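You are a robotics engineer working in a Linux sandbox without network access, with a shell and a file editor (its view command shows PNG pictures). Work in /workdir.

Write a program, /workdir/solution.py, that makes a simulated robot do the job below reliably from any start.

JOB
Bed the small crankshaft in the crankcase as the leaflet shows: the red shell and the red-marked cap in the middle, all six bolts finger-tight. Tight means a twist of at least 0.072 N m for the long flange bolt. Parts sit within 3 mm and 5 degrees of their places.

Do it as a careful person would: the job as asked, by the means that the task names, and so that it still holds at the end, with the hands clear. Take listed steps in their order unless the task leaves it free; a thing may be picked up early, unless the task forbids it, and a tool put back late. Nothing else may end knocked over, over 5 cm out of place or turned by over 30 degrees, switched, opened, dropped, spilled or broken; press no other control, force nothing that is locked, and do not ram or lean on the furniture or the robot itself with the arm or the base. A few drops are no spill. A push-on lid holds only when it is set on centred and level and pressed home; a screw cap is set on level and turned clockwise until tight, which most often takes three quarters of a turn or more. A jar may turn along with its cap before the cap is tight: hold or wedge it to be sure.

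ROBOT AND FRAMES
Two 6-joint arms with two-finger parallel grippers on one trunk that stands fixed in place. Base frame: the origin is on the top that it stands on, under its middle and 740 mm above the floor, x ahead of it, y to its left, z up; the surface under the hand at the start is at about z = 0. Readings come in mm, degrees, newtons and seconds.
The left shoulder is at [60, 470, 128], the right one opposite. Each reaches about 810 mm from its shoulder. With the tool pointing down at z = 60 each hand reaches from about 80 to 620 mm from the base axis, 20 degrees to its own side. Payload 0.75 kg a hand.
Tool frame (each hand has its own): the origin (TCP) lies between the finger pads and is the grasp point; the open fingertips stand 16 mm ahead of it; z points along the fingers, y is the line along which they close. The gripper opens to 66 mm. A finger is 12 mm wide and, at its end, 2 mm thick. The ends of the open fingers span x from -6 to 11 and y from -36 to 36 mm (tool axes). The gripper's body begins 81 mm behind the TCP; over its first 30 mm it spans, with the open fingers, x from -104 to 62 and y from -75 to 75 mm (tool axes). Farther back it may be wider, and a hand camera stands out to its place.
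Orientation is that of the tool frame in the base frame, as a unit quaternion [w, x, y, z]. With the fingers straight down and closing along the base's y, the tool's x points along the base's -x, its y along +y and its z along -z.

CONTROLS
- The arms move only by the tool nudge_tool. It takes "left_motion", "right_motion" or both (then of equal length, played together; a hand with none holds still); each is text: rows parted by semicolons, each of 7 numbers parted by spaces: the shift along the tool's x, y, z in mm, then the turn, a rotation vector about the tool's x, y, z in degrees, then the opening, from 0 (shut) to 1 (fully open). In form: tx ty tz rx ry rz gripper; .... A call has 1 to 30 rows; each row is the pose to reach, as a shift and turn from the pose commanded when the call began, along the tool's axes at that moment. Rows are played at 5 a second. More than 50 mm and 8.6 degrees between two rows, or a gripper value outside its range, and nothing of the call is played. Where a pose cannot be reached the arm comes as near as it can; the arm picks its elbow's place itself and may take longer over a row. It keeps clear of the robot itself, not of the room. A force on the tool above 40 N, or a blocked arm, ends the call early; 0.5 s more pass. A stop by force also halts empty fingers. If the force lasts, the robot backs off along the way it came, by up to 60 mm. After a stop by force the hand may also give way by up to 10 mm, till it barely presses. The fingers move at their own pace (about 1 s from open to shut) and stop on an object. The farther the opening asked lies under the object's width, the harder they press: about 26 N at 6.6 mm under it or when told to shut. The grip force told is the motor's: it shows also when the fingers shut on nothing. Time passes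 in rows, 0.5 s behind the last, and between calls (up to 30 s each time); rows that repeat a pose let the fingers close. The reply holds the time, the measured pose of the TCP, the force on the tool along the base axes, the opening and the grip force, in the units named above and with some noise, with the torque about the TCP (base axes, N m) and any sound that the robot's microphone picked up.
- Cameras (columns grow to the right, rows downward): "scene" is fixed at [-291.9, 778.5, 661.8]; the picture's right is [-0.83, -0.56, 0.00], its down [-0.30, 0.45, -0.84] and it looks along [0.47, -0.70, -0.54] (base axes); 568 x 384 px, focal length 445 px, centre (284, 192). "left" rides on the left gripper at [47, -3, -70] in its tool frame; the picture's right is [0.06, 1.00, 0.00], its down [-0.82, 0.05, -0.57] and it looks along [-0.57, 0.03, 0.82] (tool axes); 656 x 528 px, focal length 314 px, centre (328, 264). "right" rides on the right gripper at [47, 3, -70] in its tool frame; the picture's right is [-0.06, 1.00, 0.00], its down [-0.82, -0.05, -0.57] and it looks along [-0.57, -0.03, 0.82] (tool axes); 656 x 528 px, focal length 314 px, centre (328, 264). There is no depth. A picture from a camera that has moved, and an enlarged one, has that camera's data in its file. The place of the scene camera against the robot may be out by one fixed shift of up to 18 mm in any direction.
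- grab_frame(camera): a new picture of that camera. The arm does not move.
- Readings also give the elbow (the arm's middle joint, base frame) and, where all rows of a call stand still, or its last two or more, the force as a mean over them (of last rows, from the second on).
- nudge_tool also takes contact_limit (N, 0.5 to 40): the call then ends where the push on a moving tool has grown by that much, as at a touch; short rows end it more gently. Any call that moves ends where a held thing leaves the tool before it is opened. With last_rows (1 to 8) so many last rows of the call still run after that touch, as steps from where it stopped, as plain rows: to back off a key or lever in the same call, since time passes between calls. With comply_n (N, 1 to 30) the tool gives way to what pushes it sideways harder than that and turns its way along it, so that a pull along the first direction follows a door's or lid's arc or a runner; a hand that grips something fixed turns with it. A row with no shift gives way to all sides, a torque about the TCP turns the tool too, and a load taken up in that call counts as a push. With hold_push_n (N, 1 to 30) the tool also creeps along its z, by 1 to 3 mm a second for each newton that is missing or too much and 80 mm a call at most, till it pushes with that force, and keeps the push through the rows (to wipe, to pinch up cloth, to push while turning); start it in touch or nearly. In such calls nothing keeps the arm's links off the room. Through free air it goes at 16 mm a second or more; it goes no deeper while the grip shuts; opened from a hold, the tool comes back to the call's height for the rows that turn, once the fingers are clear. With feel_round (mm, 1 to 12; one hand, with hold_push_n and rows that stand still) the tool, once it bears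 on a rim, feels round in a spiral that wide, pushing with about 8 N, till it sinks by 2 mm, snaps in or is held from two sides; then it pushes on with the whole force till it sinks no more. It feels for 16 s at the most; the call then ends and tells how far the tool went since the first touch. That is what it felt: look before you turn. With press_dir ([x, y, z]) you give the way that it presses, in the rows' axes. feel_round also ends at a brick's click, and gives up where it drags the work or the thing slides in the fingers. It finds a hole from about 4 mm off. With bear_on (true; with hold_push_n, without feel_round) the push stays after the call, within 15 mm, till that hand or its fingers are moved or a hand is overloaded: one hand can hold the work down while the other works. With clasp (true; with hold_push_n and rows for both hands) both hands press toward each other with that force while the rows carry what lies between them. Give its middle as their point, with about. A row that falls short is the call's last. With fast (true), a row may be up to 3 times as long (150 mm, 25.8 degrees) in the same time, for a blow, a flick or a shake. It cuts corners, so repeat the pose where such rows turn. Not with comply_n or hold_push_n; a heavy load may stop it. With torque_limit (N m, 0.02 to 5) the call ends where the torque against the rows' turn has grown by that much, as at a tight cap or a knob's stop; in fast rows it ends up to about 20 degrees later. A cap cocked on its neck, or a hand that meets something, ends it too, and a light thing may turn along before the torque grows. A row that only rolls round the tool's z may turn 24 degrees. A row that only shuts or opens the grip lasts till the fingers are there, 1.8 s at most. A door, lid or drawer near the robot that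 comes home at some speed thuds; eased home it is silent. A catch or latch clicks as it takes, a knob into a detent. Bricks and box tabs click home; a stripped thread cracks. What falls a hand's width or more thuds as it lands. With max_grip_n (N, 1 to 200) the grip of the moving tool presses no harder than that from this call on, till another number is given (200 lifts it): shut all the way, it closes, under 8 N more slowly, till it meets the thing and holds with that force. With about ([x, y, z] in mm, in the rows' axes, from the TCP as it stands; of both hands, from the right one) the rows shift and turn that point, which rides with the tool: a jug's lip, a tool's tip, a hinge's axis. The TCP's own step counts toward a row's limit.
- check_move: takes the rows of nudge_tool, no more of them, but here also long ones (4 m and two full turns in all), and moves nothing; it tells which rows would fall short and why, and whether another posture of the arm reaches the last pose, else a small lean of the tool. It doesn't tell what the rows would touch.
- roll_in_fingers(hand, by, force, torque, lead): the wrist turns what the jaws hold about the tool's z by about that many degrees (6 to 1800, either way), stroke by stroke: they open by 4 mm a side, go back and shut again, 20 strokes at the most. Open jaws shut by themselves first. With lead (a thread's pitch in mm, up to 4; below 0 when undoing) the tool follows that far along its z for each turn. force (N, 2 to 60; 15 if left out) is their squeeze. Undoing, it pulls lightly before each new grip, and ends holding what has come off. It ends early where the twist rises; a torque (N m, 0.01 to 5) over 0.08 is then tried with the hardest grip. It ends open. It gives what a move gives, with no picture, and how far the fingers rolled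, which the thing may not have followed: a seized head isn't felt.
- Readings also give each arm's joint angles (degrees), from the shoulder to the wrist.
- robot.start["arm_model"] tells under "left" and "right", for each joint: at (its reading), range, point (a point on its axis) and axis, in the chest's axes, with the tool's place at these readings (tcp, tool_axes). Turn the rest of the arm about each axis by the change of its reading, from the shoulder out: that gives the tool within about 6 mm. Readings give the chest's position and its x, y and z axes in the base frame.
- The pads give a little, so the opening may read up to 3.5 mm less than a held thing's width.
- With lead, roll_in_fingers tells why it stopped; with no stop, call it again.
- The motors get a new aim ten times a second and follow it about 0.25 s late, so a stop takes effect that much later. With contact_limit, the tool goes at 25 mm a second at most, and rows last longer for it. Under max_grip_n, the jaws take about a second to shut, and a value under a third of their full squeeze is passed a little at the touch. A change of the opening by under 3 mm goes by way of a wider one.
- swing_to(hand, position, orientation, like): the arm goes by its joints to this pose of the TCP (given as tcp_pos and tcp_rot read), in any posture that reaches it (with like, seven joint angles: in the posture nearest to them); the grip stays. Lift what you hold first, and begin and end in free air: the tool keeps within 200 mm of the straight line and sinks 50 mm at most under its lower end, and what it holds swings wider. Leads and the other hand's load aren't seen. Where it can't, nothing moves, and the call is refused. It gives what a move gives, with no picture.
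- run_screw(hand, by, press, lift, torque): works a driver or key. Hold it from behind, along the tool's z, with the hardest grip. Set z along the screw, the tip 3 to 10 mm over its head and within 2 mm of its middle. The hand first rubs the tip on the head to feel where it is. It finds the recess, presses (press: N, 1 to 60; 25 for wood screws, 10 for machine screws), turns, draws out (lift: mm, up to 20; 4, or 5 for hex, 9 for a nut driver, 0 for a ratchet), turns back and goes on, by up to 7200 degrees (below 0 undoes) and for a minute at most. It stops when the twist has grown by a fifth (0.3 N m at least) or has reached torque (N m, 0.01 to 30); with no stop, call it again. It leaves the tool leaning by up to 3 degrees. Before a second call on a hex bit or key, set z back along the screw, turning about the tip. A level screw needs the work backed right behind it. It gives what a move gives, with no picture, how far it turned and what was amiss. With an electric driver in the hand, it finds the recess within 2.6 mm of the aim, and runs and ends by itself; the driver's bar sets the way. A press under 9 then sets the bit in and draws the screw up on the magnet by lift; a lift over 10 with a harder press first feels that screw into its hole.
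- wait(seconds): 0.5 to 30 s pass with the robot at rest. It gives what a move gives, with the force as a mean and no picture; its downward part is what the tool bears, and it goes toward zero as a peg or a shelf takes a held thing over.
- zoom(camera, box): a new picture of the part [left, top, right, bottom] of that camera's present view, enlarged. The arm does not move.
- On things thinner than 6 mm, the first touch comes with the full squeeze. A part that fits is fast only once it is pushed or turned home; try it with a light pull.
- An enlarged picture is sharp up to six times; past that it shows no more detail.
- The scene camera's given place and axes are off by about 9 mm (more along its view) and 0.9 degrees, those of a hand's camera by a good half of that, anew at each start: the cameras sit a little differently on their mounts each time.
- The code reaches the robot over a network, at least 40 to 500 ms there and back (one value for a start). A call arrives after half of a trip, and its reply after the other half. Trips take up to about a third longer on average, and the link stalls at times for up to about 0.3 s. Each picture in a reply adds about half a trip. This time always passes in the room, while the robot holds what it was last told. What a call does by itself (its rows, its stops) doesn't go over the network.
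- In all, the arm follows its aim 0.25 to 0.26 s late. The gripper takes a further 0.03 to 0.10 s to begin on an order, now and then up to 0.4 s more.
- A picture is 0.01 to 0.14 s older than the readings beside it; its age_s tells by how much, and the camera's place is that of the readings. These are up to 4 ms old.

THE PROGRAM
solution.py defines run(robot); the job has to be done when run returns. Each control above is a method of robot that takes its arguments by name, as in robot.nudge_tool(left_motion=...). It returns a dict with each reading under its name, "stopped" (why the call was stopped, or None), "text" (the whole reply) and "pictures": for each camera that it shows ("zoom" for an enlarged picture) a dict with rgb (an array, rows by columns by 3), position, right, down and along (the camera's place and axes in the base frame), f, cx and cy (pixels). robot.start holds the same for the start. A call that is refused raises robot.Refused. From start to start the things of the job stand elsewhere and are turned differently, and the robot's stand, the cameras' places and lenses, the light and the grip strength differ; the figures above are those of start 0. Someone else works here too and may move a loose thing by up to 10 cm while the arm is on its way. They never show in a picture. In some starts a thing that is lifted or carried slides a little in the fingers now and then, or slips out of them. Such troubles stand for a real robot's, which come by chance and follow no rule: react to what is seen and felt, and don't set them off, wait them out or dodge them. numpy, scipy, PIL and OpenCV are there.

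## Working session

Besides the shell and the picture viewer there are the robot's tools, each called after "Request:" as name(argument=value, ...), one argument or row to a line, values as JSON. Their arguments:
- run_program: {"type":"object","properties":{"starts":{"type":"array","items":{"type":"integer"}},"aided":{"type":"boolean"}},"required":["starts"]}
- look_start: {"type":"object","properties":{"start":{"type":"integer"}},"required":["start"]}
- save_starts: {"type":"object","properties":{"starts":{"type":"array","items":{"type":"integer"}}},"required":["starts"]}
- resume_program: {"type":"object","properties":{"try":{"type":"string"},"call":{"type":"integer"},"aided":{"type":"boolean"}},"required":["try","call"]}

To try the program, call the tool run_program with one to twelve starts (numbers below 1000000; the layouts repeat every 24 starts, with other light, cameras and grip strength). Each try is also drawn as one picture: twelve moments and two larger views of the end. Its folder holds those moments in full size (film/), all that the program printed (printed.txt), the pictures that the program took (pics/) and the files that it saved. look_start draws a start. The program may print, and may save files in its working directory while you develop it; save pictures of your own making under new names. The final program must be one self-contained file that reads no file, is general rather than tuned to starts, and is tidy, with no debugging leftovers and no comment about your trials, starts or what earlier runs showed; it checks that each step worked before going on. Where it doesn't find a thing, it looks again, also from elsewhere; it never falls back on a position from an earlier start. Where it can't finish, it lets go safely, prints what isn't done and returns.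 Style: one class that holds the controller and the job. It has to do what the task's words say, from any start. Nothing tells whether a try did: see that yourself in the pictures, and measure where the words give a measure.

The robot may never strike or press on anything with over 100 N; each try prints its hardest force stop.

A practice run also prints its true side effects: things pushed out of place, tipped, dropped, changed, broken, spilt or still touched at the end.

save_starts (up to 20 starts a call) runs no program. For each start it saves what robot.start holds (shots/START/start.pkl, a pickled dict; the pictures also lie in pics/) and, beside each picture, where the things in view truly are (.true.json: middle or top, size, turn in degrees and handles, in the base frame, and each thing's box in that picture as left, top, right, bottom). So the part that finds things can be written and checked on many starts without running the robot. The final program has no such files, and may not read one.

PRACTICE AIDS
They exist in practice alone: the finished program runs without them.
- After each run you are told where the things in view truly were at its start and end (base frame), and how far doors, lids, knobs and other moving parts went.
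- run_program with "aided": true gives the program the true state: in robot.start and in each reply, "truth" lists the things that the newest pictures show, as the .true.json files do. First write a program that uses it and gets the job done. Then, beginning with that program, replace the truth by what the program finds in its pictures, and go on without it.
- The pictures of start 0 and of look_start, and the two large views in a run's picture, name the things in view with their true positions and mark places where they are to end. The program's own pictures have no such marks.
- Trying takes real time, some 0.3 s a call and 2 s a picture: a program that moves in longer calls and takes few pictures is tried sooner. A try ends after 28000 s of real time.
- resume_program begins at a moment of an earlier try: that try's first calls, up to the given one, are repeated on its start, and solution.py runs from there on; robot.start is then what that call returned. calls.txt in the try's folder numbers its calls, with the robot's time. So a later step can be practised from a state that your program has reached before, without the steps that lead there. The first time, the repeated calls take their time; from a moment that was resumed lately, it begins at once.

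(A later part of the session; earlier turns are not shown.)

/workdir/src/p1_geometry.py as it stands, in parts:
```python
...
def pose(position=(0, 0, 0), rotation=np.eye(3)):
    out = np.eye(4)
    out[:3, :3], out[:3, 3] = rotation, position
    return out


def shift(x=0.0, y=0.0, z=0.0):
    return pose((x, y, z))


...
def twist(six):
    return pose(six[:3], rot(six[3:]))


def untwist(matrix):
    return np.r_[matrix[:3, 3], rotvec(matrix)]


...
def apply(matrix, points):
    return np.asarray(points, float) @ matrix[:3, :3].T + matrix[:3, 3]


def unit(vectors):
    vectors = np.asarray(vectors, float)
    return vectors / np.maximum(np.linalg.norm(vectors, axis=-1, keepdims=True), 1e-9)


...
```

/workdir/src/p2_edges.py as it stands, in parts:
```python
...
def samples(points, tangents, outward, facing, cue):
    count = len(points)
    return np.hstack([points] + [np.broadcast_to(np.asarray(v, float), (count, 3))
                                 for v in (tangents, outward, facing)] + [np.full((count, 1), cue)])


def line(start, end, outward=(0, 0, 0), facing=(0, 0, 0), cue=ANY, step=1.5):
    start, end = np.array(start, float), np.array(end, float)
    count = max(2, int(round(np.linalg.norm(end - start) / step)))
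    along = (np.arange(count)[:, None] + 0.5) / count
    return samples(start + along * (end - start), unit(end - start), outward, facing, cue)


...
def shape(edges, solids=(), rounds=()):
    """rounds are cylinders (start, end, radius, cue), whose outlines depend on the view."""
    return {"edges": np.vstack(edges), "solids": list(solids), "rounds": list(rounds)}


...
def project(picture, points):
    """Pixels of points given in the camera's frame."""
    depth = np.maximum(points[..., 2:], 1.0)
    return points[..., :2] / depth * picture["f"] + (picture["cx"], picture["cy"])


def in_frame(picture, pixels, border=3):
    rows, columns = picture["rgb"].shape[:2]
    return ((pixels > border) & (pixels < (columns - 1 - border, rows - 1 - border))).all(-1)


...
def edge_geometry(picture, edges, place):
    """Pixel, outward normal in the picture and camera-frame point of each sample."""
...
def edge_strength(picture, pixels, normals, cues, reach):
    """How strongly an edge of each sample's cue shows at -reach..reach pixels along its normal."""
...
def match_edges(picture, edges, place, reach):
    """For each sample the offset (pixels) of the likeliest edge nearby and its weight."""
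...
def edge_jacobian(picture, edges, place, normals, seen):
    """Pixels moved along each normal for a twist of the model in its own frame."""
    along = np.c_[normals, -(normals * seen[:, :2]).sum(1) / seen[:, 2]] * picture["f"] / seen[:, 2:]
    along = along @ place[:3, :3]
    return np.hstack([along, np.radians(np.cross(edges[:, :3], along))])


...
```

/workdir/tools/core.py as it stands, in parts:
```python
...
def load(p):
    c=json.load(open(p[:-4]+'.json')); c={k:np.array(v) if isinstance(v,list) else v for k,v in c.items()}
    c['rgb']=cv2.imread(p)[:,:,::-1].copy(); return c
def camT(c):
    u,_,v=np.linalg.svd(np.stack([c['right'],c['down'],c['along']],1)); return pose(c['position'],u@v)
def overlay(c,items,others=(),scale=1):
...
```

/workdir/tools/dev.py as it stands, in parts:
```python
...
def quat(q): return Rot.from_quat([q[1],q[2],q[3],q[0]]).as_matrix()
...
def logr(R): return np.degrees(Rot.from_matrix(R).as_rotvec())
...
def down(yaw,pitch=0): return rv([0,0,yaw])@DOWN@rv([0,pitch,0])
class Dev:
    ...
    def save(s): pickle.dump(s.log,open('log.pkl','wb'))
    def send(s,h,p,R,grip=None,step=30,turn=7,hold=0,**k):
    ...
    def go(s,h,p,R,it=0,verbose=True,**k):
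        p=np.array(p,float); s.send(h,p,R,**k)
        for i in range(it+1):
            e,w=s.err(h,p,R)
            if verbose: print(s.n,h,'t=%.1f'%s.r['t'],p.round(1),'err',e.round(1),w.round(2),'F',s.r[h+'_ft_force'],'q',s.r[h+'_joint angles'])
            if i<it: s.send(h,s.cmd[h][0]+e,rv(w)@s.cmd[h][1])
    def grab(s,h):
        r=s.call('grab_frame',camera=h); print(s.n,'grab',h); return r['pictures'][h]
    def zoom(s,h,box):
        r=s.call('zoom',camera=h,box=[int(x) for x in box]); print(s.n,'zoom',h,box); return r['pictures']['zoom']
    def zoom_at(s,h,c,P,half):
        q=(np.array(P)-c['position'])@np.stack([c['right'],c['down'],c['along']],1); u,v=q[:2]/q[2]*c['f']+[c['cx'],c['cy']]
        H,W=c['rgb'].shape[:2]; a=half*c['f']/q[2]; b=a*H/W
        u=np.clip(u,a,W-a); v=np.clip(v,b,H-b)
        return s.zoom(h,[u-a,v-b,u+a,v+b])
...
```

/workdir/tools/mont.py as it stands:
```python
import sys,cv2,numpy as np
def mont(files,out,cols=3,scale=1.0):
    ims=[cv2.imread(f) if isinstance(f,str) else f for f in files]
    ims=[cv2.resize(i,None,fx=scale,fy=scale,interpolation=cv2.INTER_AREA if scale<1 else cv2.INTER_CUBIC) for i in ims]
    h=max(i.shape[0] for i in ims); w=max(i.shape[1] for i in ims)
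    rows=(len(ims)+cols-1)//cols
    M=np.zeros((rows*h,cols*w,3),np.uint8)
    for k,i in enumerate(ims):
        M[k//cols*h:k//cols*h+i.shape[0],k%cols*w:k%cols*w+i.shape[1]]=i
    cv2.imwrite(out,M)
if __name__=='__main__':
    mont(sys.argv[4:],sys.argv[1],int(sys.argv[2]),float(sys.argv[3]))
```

View /workdir/view/m1.png

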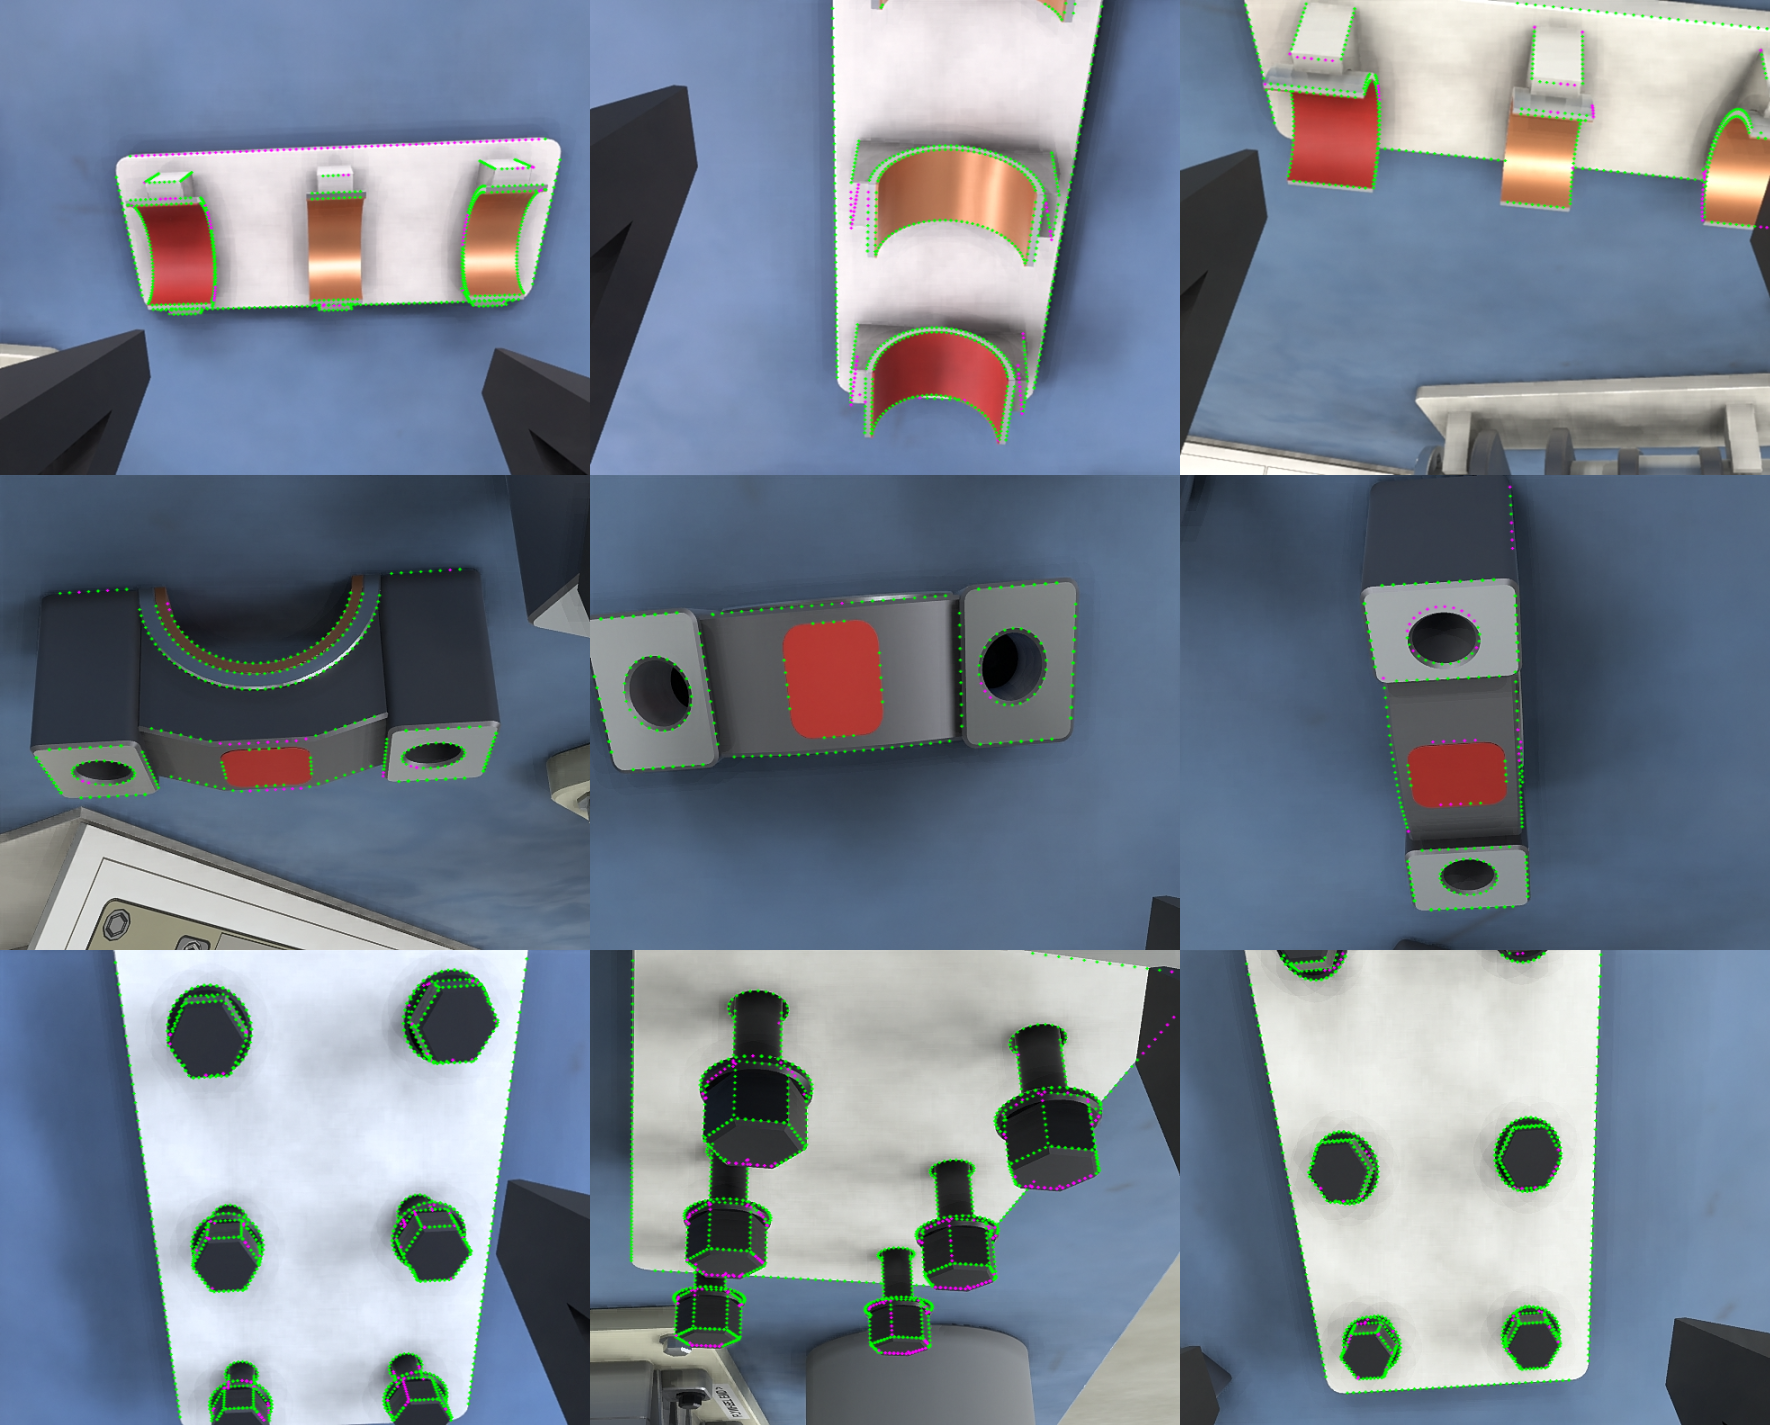

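```bash
cd /workdir
cat > solution.py <<'E'
import sys; sys.path.insert(0,'/workdir/tools')
from dev import *
def run(robot):
    d=Dev(robot); rng=np.random.default_rng(1)
    d.go('left',[200,300,280],down(-45)); d.go('right',[200,-300,280],down(45))
    for h,sg in(('left',-1),('right',1)):
        for g in(1,.6,.3,0):
            d.send(h,*d.cmd[h],grip=g,hold=5); d.zoom(h,[178,120,478,361])
        d.grip[h]=1
        for k in range(22):
            yaw=sg*rng.uniform(0,150) if k>3 else sg*80
            pitch=rng.uniform(-5,25) if k%3==2 else 0
            z=rng.uniform(130,240); R=down(yaw,pitch)
            look=R@np.array([-.25,0,1]); aim=np.array([140+rng.uniform(-30,30),rng.uniform(-50,50),65])
            camp=aim-look/abs(look[2])*(z+70-65); p=camp-R@[47,0,-70]; p[0]=np.clip(p[0],100,220)
            d.go(h,p,R,verbose=False); d.grab(h)
            if k%4==0:
                for j in range(2):
                    d.send(h,d.cmd[h][0]+rng.normal(0,4,3),R); d.grab(h)
        d.go(h,[200,-sg*300,280],down(sg*45))
    # the right fingers seen by the left camera
    d.go('left',[200,130,250],down(-90,-45))
    d.send('right',*d.cmd['right'],grip=.4,hold=3)
    for yaw in(90,0,45,150):
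        d.go('right',[200,-40,230],down(yaw)); c=d.grab('left'); d.zoom_at('left',c,[200,-40,245],70)
    d.save()
E
```

```text
(no output)
```

Request:
run_program(
  starts=[7],
)

```text
start 7: the program ran to its end; ended at 156 s after 170 calls; force stops 0; side effects: none; picture: runs/007_start7/film.png
truly, at the start (base frame, mm): small crankshaft middle [226.0, 350.0, 42.0], turned -65.0 degrees; copper bearing shell middle [20.0, 312.0, 21.0], turned -83.0 degrees; narrow main cap middle [155.0, -191.0, 14.0], turned -63.0 degrees; red bearing shell middle [33.0, 209.0, 21.0], turned -83.0 degrees; wide main cap middle [242.0, -173.0, 14.0], turned -128.0 degrees; copper bearing shell middle [27.0, 260.0, 21.0], turned -83.0 degrees; narrow main cap middle [332.0, -232.0, 14.0], turned -66.0 degrees; long flange bolt middle [10.0, -195.0, 29.0], turned -105.0 degrees; long flange bolt middle [55.0, -206.0, 29.0], turned -105.0 degrees; long flange bolt middle [-1.0, -239.0, 29.0], turned -105.0 degrees; long flange bolt middle [43.0, -251.0, 29.0], turned -105.0 degrees; long flange bolt middle [-13.0, -284.0, 29.0], turned -105.0 degrees; long flange bolt middle [31.0, -295.0, 29.0], turned -105.0 degrees; leaflet middle [446.0, 65.0, 133.0], turned -94.0 degrees; crankshaft holder middle [230.0, 341.0, 19.0], turned -65.0 degrees; long bolt holder middle [21.0, -245.0, 15.0], turned -105.0 degrees
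truly, at the end (base frame, mm): small crankshaft middle [226.0, 350.0, 42.0], turned -65.0 degrees; copper bearing shell middle [20.0, 312.0, 21.0], turned -83.0 degrees; narrow main cap middle [155.0, -191.0, 14.0], turned -63.0 degrees; red bearing shell middle [33.0, 209.0, 21.0], turned -83.0 degrees; wide main cap middle [242.0, -173.0, 14.0], turned -128.0 degrees; copper bearing shell middle [27.0, 260.0, 21.0], turned -83.0 degrees; narrow main cap middle [332.0, -232.0, 14.0], turned -66.0 degrees; long flange bolt middle [10.0, -195.0, 29.0], turned -105.0 degrees; long flange bolt middle [55.0, -206.0, 29.0], turned -105.0 degrees; long flange bolt middle [-1.0, -239.0, 29.0], turned -105.0 degrees; long flange bolt middle [43.0, -251.0, 29.0], turned -105.0 degrees; long flange bolt middle [-13.0, -284.0, 29.0], turned -105.0 degrees; long flange bolt middle [31.0, -295.0, 29.0], turned -105.0 degrees; leaflet middle [446.0, 65.0, 133.0], turned -94.0 degrees; long bolt holder middle [21.0, -245.0, 15.0], turned -105.0 degrees; crankshaft holder middle [230.0, 341.0, 19.0], turned -65.0 degrees
left
44 grab left
46 grab left
48 grab left
50 grab left
52 grab left
54 grab left
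56 grab left
58 grab left
60 grab left
62 grab left
64 grab left
66 grab left
68 grab left
70 grab left
72 grab left
74 grab left
76 grab left
78 grab left
79 left t=70.5 [200. 300. 280.] err [-212.6  125.5   58.7] [ 8.93 -0.26 44.26] F [-9.3, 5.6, -3.8] q [36.3, 19.1, 0.0, 65.8, 8.5, 93.3, -52.5]
81 zoom right [178, 120, 478, 361]
83 zoom right [178, 120, 478, 361]
85 zoom right [178, 120, 478, 361]
87 zoom right [178, 120, 478, 361]
89 grab right
91 grab right
93 grab right
95 grab right
97 grab right
99 grab right
101 grab right
103 grab right
105 grab right
107 grab right
109 grab right
111 grab right
113 grab right
115 grab right
117 grab right
119 grab right
121 grab right
123 grab right
125 grab right
127 grab right
129 grab right
131 grab right
133 grab right
135 grab right
137 grab right
139 grab right
141 grab right
143 grab right
145 grab right
147 grab right
149 grab right
151 grab right
153 grab right
155 grab right
156 right t=139.7 [ 200. -300.  280.] err [ 5.4 11.9  4. ] [-1.71  2.64 -1.05] F [1.3, 3.8, 4.1] q [50.5, -29.8, 0.0, 108.8, -0.9, 98.0, 4.2]
157 left t=142.1 [200. 130. 250.] err [-95.8  79.1  33. ] [ 8.4   0.38 43.92] F [-0.6, -0.7, 3.2] q [41.4, 19.8, 0.0, 80.1, 52.9, 83.7, -102.0]
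159 right t=146.4 [200. -40. 230.] err [ 9.7 17.7 -0.5] [-0.89  2.67 -0.49] F [-3.4, -10.4, -6.0] q [73.5, 13.4, 0.0, 72.0, -2.3, 92.9, -17.1]
160 grab left
161 zoom left [np.float64(211.5162910744524), np.float64(230.23738482776005), np.float64(417.5289793598962), np.float64(396.05247539897096)]
162 right t=149.7 [200. -40. 230.] err [ 8.6 13.4  0.1] [-0.8   2.63 -1.72] F [-2.1, -4.9, -1.7] q [73.5, 14.4, 0.0, 70.6, -2.2, 93.4, 71.6]
163 grab left
164 zoom left [np.float64(211.47148658295862), np.float64(230.55022372514142), np.float64(417.68251788493137), np.float64(396.5249562364853)]
165 right t=151.8 [200. -40. 230.] err [ 9.4 13.7 -0.2] [-0.69  2.57 -0.54] F [-1.5, -5.6, -3.0] q [73.6, 14.5, 0.0, 70.6, -2.1, 93.6, 27.8]
166 grab left
167 zoom left [np.float64(211.57978985885737), np.float64(230.78023666611404), np.float64(417.7795801747917), np.float64(396.74592155454894)]
168 right t=155.7 [200. -40. 230.] err [ 8.3 12.3 -0.1] [-1.07  2.66 -0.68] F [-0.4, 0.6, 0.5] q [73.5, 14.5, 0.0, 70.5, -2.3, 93.2, -77.3]
169 grab left
170 zoom left [np.float64(211.47034266753258), np.float64(231.0952745351596), np.float64(417.66241758639046), np.float64(397.05474946985004)]
```

```bash
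cd /workdir; python3 - <<'E'
import sys,pickle; sys.path.insert(0,'/workdir/tools')
from dev import *
L=pickle.load(open('runs/007_start7/log.pkl','rb'))
last={'left':0,'right':0}
for i,(n,k,r,cmd) in enumerate(L):
    if n!='nudge_tool': continue
    h='left' if 'left_motion' in k else 'right'
    e=cmd[h][0]-r[h+'_tcp_pos']; w=logr(cmd[h][1]@quat(r[h+'_tcp_rot']).T)
    extra=[l for l in r['text'].split('\n') if not l.startswith(('t:','left_','right_','chest')) and 'allow a turn' not in l]
    if extra or abs(np.linalg.norm(e)-last[h])>9: print(i+1,h,cmd[h][0].round(0),e.round(1),w.round(1),r[h+'_joint angles'],extra)
    last[h]=np.linalg.norm(e)
print([k for k in L[20][2]], [k for k in L[21][2]])
E
```

```text
71 left [147. -36. 196.] [13.4  3.5 22.5] [ 7.9 -0.1 45.2] [80.6, 50.5, 0.0, 21.0, 3.4, 119.9, -2.6] ['left hand out of reach, approached as far as the arm can: row 10 (row 10: the arm is stretched; short by 2.0 mm and 4.0 degrees)']
79 left [200. 300. 280.] [-212.6  125.5   58.7] [ 8.9 -0.3 44.3] [36.3, 19.1, 0.0, 65.8, 8.5, 93.3, -52.5] []
106 right [201.  35. 161.] [ 7.5 10.1 -2.9] [-1.2  2.8 -1.3] [71.3, 54.3, 0.0, 16.2, 11.2, 123.6, 40.3] ['right hand out of reach, approached as far as the arm can: row 4 (row 4: joint 5 at its end (1 is at the shoulder); short by 15.0 mm and 3.0 degrees)']
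157 left [200. 130. 250.] [-95.8  79.1  33. ] [ 8.4  0.4 43.9] [41.4, 19.8, 0.0, 80.1, 52.9, 83.7, -102.0] []
['stopped', 'text', 't', 'left_tcp_pos', 'left_tcp_rot', 'left_ft_force', 'left_wrist_torque', 'left_finger_gap', 'left_grip_force', 'left_joint angles', 'left_elbow', 'right_tcp_pos', 'right_tcp_rot', 'right_ft_force', 'right_wrist_torque', 'right_finger_gap', 'right_grip_force', 'right_joint angles', 'right_elbow', "left joints allow a turn about the tool's z of", 'chest position', 'chest axes'] ['stopped', 'text', 'taken']
```

```bash
cd /workdir
ls runs/007_start7/pics/*zoom.png | sed 's/.*pics.//' | tr '\n' ' '; python3 tools/mont.py view/m1.png 3 1 $(ls runs/007_start7/pics/*zoom.png | sed -n '1p;3p;4p;5p;10p;12p')
```

```text
005_zoom.png 007_zoom.png 009_zoom.png 012_zoom.png 093_zoom.png 095_zoom.png 097_zoom.png 100_zoom.png 184_zoom.png 187_zoom.png 190_zoom.png 194_zoom.png 
```

View /workdir/view/m1.png

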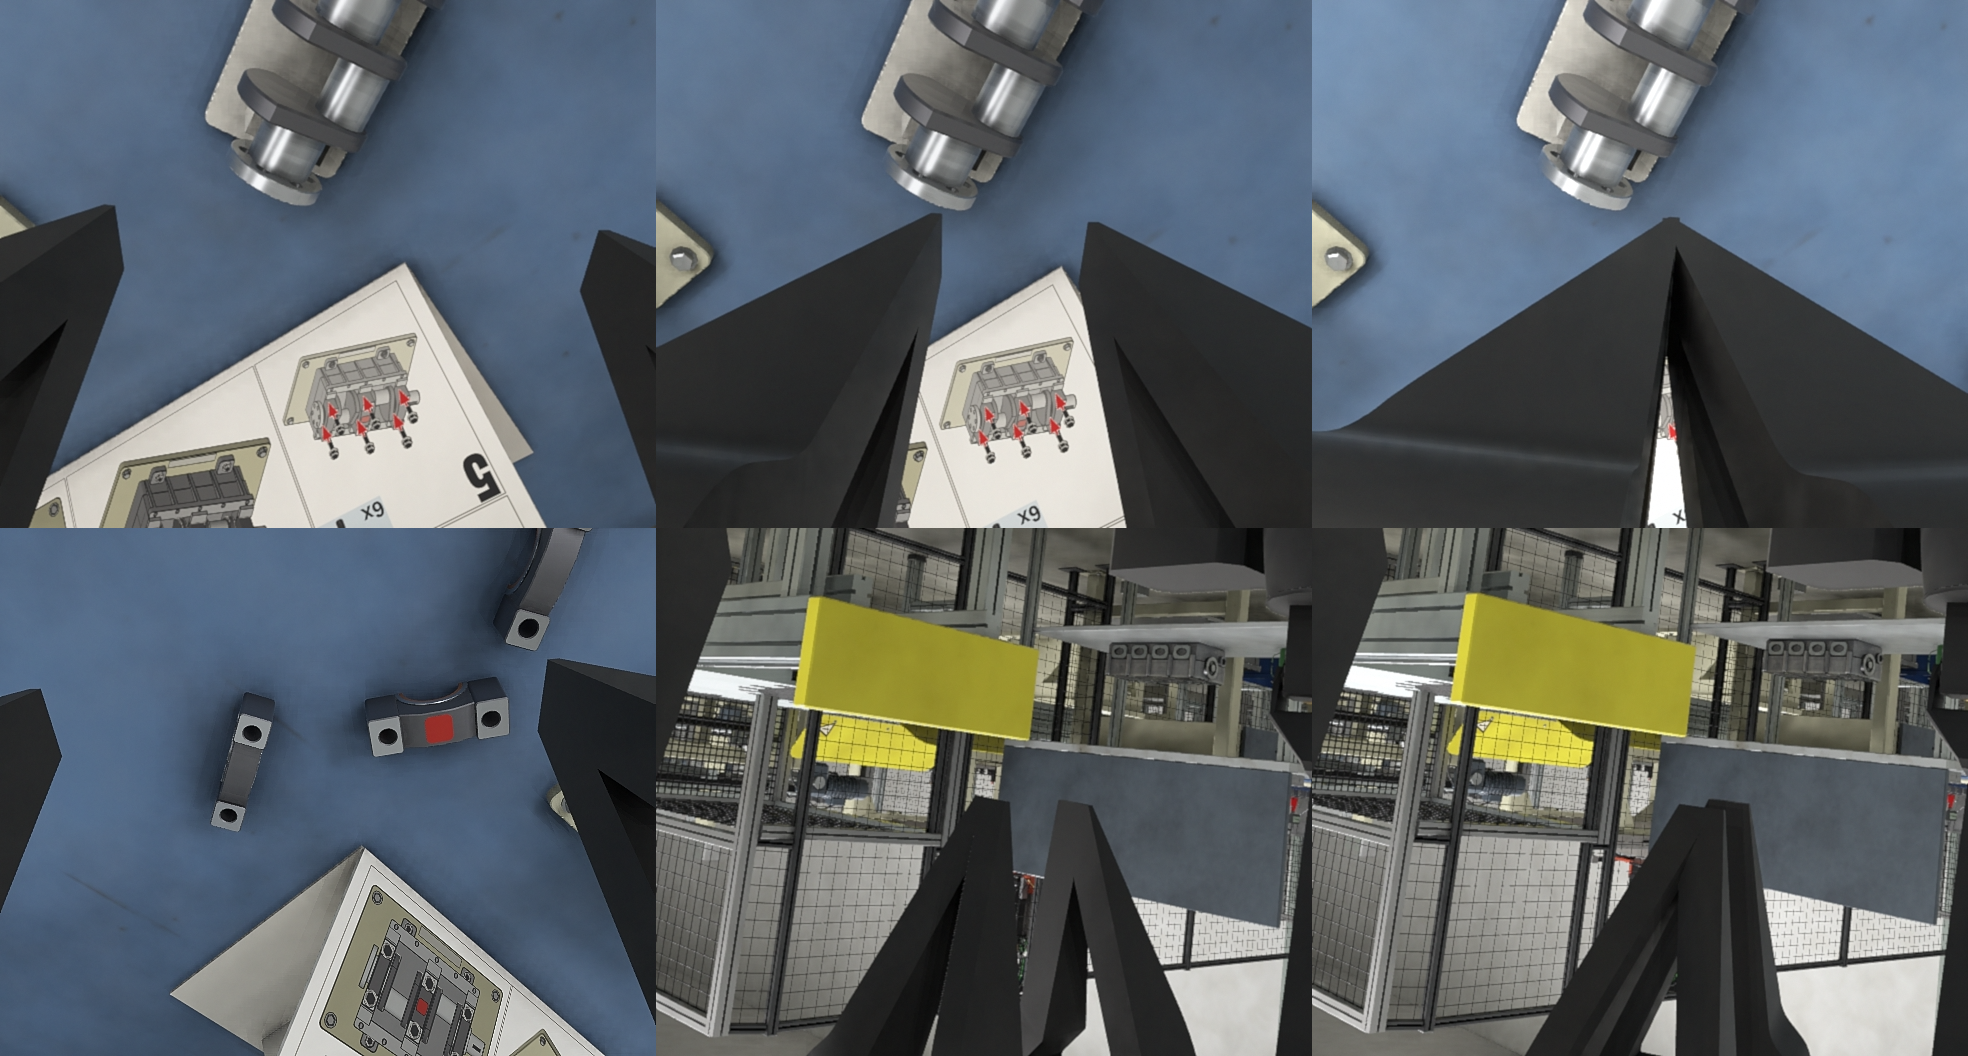

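```bash
cd /workdir; cat > /tmp/e.py <<'E'
import sys,pickle; sys.path.insert(0,'/workdir/tools')
from core import *
from scipy.optimize import least_squares
def quat(q): return Rotation.from_quat([q[1],q[2],q[3],q[0]]).as_matrix()
L=pickle.load(open('runs/007_start7/log.pkl','rb'))
gaps=[];rd=None
for n,k,r,cmd in L:
    if n=='nudge_tool': rd=r
    if n=='zoom' and k['box'][0]==178: gaps.append((k['camera'],rd[k['camera']+'_finger_gap'],pose(rd[k['camera']+'_tcp_pos'],quat(rd[k['camera']+'_tcp_rot']))))
print([g[:2] for g in gaps])
pics=[load('runs/007_start7/pics/%03d_zoom.png'%n) for n in(5,7,9,12,93,95,97,100)]
mount={h:inv(g[2])@camT(c) for (h,*_),g,c in zip(gaps,gaps,pics)}
for h in mount: print(h,mount[h].round(3))
def fing(gap,xa=6,xb=-6,dy=0,t=2,ox=.3,oy=.5,ix=0,iy=0.02,zb=16,ln=22):
    E=[]
    for s in(-1,1):
        y=gap/2+dy
        E.append(line((xa-.7,s*y,16),(xb+.7,s*y,zb),-s*Y,cue=ANY,step=.7))
        E.append(line((xa,s*(y+.4),16),(xa,s*(y+t-.4),16),Z,step=.3))
        E.append(line((xa+ox,s*(y+t+oy),15),(xa+ox*ln,s*(y+t+oy*ln),16-ln),s*Y,step=.7))
        E.append(line((xb-ix,s*(y+iy),zb-1),(xb-ix*35,s*(y+iy*35),zb-35),-s*Y,step=1))
    return E
# corner clicks (left hand, openings 1 and .3)
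def ray(c,u,v): return mount['left'][:3,:3]@np.array([(u-c['cx'])/c['f'],(v-c['cy'])/c['f'],1])
o=mount['left'][:3,3]
for name,a,b in(('A-',(115,205),(941-656,213)),('B-',(123,268),(941-656,274)),('A+',(599,230),(1089-656,222)),('B+',(580,291),(1080-656,282))):
    s=-1 if name[1]=='-' else 1
    r1,r2=ray(pics[0],*a),ray(pics[2],*b); d=s*(gaps[0][1]-gaps[2][1])/2*Y
    t=np.linalg.lstsq(np.c_[r1,-r2],d,rcond=None)[0]; print(name,(o+t[0]*r1).round(1))
# planes of the long edges
for name,a,b in(('outer-',((106,205),(0,251)),((932-656,213),(0,334))),('inner-',((123,268),(45,500)),((941-656,274),(896-656,527)))):
    n1=np.cross(ray(pics[0],*a[0]),ray(pics[0],*a[1]));n2=np.cross(ray(pics[2],*b[0]),ray(pics[2],*b[1]));d=np.cross(n1,n2);print(name,(d/-d[2]).round(3))
E
python3 /tmp/e.py
```

```text
[('left', 66.1), ('left', 40.1), ('left', 20.0), ('left', 0.0), ('right', 66.0), ('right', 40.0), ('right', 20.0), ('right', 0.0)]
left [[ 5.9000e-02 -8.1700e-01 -5.7400e-01  4.7334e+01]
 [ 9.9800e-01  4.8000e-02  3.5000e-02 -3.0960e+00]
 [-1.0000e-03 -5.7500e-01  8.1800e-01 -7.0154e+01]
 [ 0.0000e+00  0.0000e+00  0.0000e+00  1.0000e+00]]
right [[-6.1000e-02 -8.1500e-01 -5.7600e-01  4.7282e+01]
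 [ 9.9800e-01 -5.0000e-02 -3.4000e-02  3.6740e+00]
 [-1.0000e-03 -5.7700e-01  8.1700e-01 -7.1294e+01]
 [ 0.0000e+00  0.0000e+00  0.0000e+00  1.0000e+00]]
A- [  4.3 -29.4  14.8]
B- [ -5.1 -29.1  13.9]
A+ [ 4.7 37.  14.2]
B+ [-5.5 37.2 14.4]
outer- [-1.405 -3.427 -1.   ]
inner- [-0.418 -0.096 -1.   ]
```

```bash
cd /workdir; python3 - <<'E'
import cv2,numpy as np,sys
sys.path.insert(0,'tools'); from mont import mont
def g(f,box=None,s=1):
    im=cv2.imread(f)
    if box: im=im[box[1]:box[3],box[0]:box[2]]
    im=cv2.resize(im,None,fx=s,fy=s,interpolation=cv2.INTER_CUBIC)
    return np.clip((im.astype(float)-15)*3.5,0,255).astype(np.uint8)
D='runs/007_start7/pics/'
mont([g('shots/2/pics/000_left.png'),g(D+'007_zoom.png'),g(D+'097_zoom.png'),g(D+'187_zoom.png',(200,220,528,484),2),g(D+'190_zoom.png',(200,220,528,484),2),g(D+'184_zoom.png',(200,220,528,484),2)],'view/m1.png',3,.9)
E
```

```text
(no output)
```

View /workdir/view/m1.png

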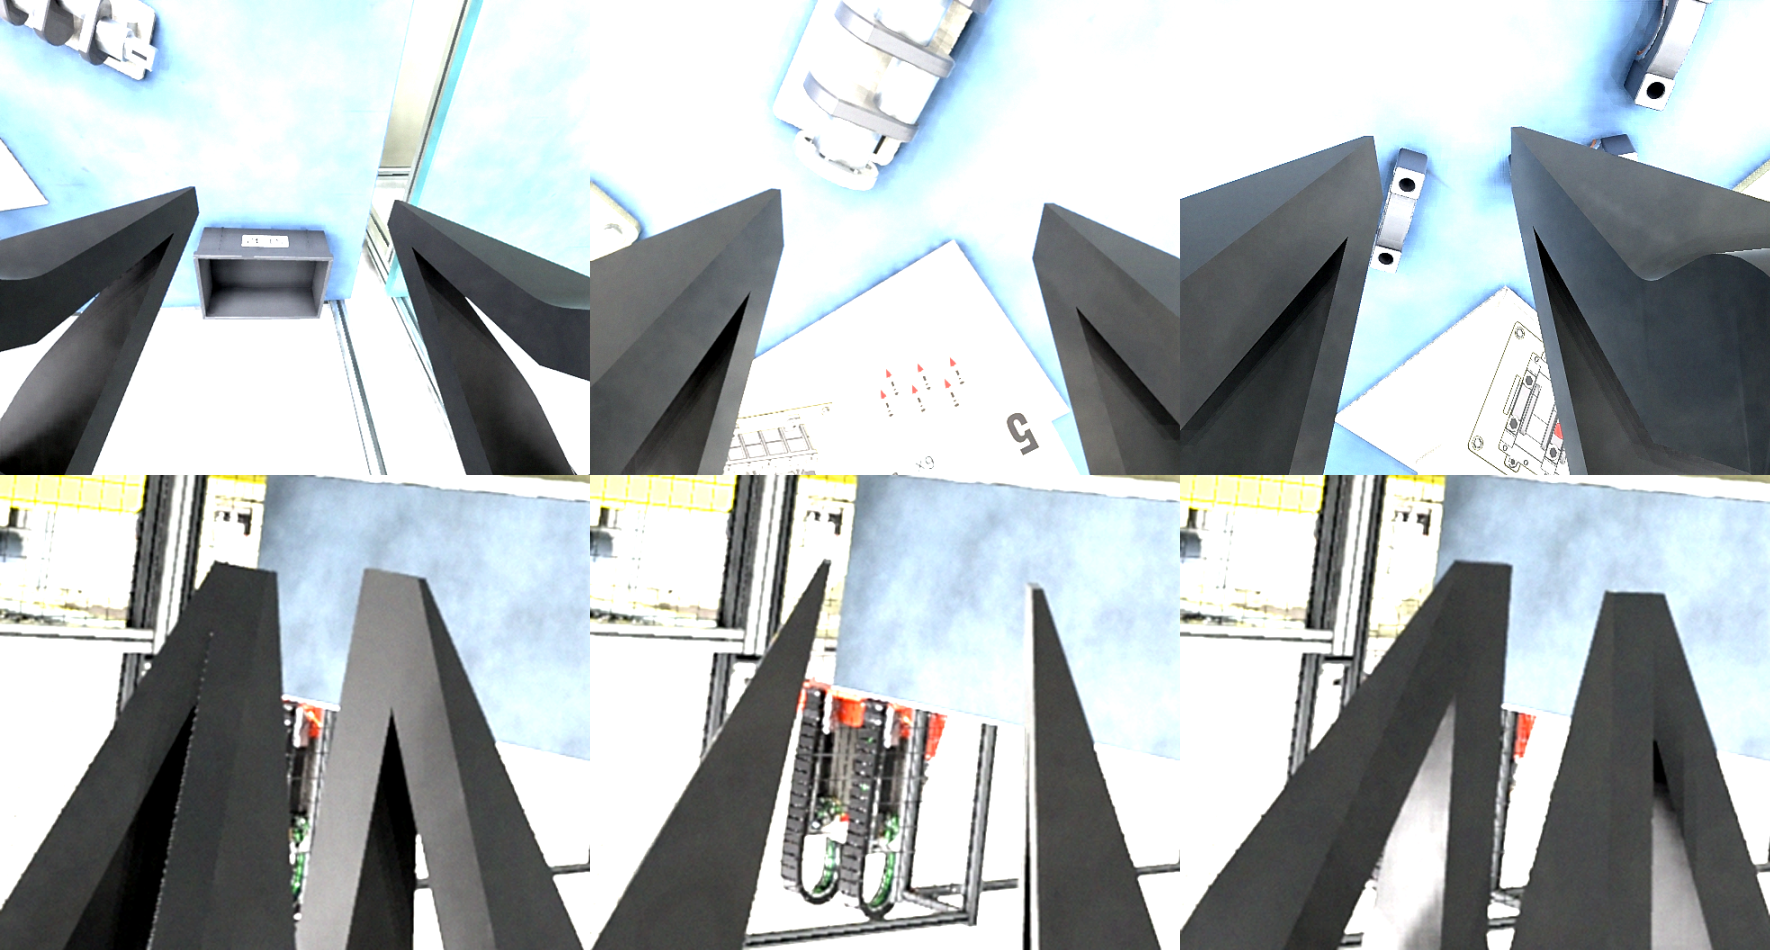

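```bash
cd /workdir; cat > /tmp/e2.py <<'E'
exec(open('/tmp/e.py').read().split('# corner clicks')[0])
MOUNT={'left':mount['left'].copy(),'right':mount['right'].copy()}
d0=pickle.load(open('shots/0/start.pkl','rb'))
acc={h:[] for h in MOUNT}
S=[]
for s in range(24):
    d=pickle.load(open(f'shots/{s}/start.pkl','rb'))
    for h in MOUNT:
        c=d['pictures'][h]; m=inv(pose(d[h+'_tcp_pos'],quat(d[h+'_tcp_rot'])))@camT(c); acc[h].append(untwist(m)); S.append((s,h,c,d[h+'_finger_gap']))
for h in acc: print(h,np.mean(acc[h],0).round(2),np.std(acc[h],0).round(2)); MOUNT[h]=twist(np.mean(acc[h],0))
def fg(gap,p):
    E=[]
    for s,(xa,xb,dy,t,ox,oy,ix,iy) in zip((-1,1),(p[:8],p[8:])):
        y=gap/2+dy
        def ln(a,b,o,n):
            a=np.array(a);b=np.array(b);k=(np.arange(n)[:,None]+.5)/n; return samples(a+k*(b-a),unit(b-a),o,(0,0,0),DARK)
        E.append(ln((xa-.7,s*y,16),(xb+.7,s*y,16),-s*Y,12))
        E.append(ln((xa,s*(y+.3),16),(xa,s*(y+t-.3),16),Z,3))
        E.append(ln((xa+ox,s*(y+t+oy),15),(xa+ox*30,s*(y+t+oy*30),16-30),s*Y,30))
        E.append(ln((xb-ix,s*(y+iy),15),(xb-ix*35,s*(y+iy*35),16-35),-s*Y,30))
    return np.vstack(E)
p=np.array([4.7,-5,0,1.5,.25,.35,.25,0]*2)
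sets=[[(pics[i],gaps[i][1]) for i in(0,1,2)],[(pics[i],gaps[i][1]) for i in(4,5,6)]]+[[(c,66.)] for s,h,c,g in S]
hs=['left','right']+[h for s,h,c,g in S]
# coarse start by grid
Ms=[]
for st,h in zip(sets,hs):
    best=None
    for dx,dy in itertools.product((-6,-3,0,3,6),(-6,-3,0,3,6)):
        g=shift(dx,dy,0); c,gap=st[0]
        e=fg(gap,p); M=inv(MOUNT[h])@g; px,n,sn=edge_geometry(c,e,M); sc=c['f']/100
        v=np.minimum(edge_strength(c,px,n,e[:,12],int(2*sc)).max(1),1.5).mean()
        if best is None or v>best[0]: best=(v,M)
    Ms.append(best[1])
for r in(3,3,2,2,1.5,1,1,.7,.5,.5,.4):
    Js=[];os_=[];ws=[];n_=16+6*len(sets)
    for k,st in enumerate(sets):
        for c,gap in st:
            e=fg(gap,p);M=Ms[k];sc=c['f']/90;off,w,n,s=match_edges(c,e,M,max(2,r*sc));w=w*in_frame(c,project(c,s),6)
            J=np.zeros((len(e),n_));J[:,16+6*k:][:,:6]=edge_jacobian(c,e,M,n,s)
            for i in range(16):
                q=p.copy();q[i]+=1e-3;J[:,i]=((project(c,apply(M,fg(gap,q)[:,:3]))-project(c,s))*n).sum(1)/1e-3
            Js.append(J/sc);os_.append(off/sc);ws.append(w*(5 if k<2 else 1))
    J=np.vstack(Js);o=np.concatenate(os_);w=np.concatenate(ws);x=np.zeros(n_)
    pr=np.r_[np.zeros(16),np.concatenate([untwist(MOUNT[h]@M) for h,M in zip(hs,Ms)])]
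    P=np.diag([1e-2]*16+[1/9,1/9,1/9,1/.1,1/.1,1/.1]*len(sets))
    for _ in range(4):
        W=w/(1+((o-J@x)/(.4*r))**2)**2/.15**2
        x=np.linalg.solve(J.T@(J*W[:,None])+P,J.T@(W*o)-P@pr)
    p+=x[:16];Ms=[M@twist(x[16+6*k:][:6]) for k,M in enumerate(Ms)]
print(p.reshape(2,8).round(3),np.mean(abs(o-J@x)<.15))
Z_=np.array([untwist(MOUNT[h]@M) for h,M in zip(hs,Ms)]);print(Z_[:2].round(2),Z_[16:18].round(2),Z_[2:].mean(0).round(2),Z_[2:].std(0).round(2),abs(Z_).max(0).round(1),sep='\n')
mont([overlay(c,[(shape([fg(g,p)]),Ms[k])]) for k in(0,1) for c,g in sets[k]],'view/m1.png',3,.8)
E
python3 /tmp/e2.py | tail -14
```

```text
 [ 9.9800e-01 -5.0000e-02 -3.4000e-02  3.6740e+00]
 [-1.0000e-03 -5.7700e-01  8.1700e-01 -7.1294e+01]
 [ 0.0000e+00  0.0000e+00  0.0000e+00  1.0000e+00]]
left [ 47.41  -2.7  -70.03 -28.08 -26.45  83.62] [0.33 0.25 0.2  0.08 0.07 0.07]
right [ 47.14   3.01 -71.35 -26.89 -28.51  90.21] [0.6  0.57 0.33 0.09 0.07 0.07]
[[ 8.326 -1.589  0.36   1.765  0.194  0.457  0.361  0.099]
 [ 8.487 -1.447 -0.504  1.527  0.204  0.433  0.359  0.101]] 0.9092592592592592
[[-3.57  4.56 -1.82 -0.03 -0.12 -0.16]
 [ 5.77 -3.5  -1.66 -0.13  0.07  0.08]]
[[-3.34  4.48 -2.47  0.07 -0.11 -0.16]
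 [ 5.86 -3.57 -1.79 -0.15  0.07  0.13]]
[-0.04 -0.02  0.2   0.    0.   -0.03]
[4.07 3.17 4.24 0.32 0.28 0.43]
[ 8.7  8.3 13.6  0.8  0.7  1.3]
```

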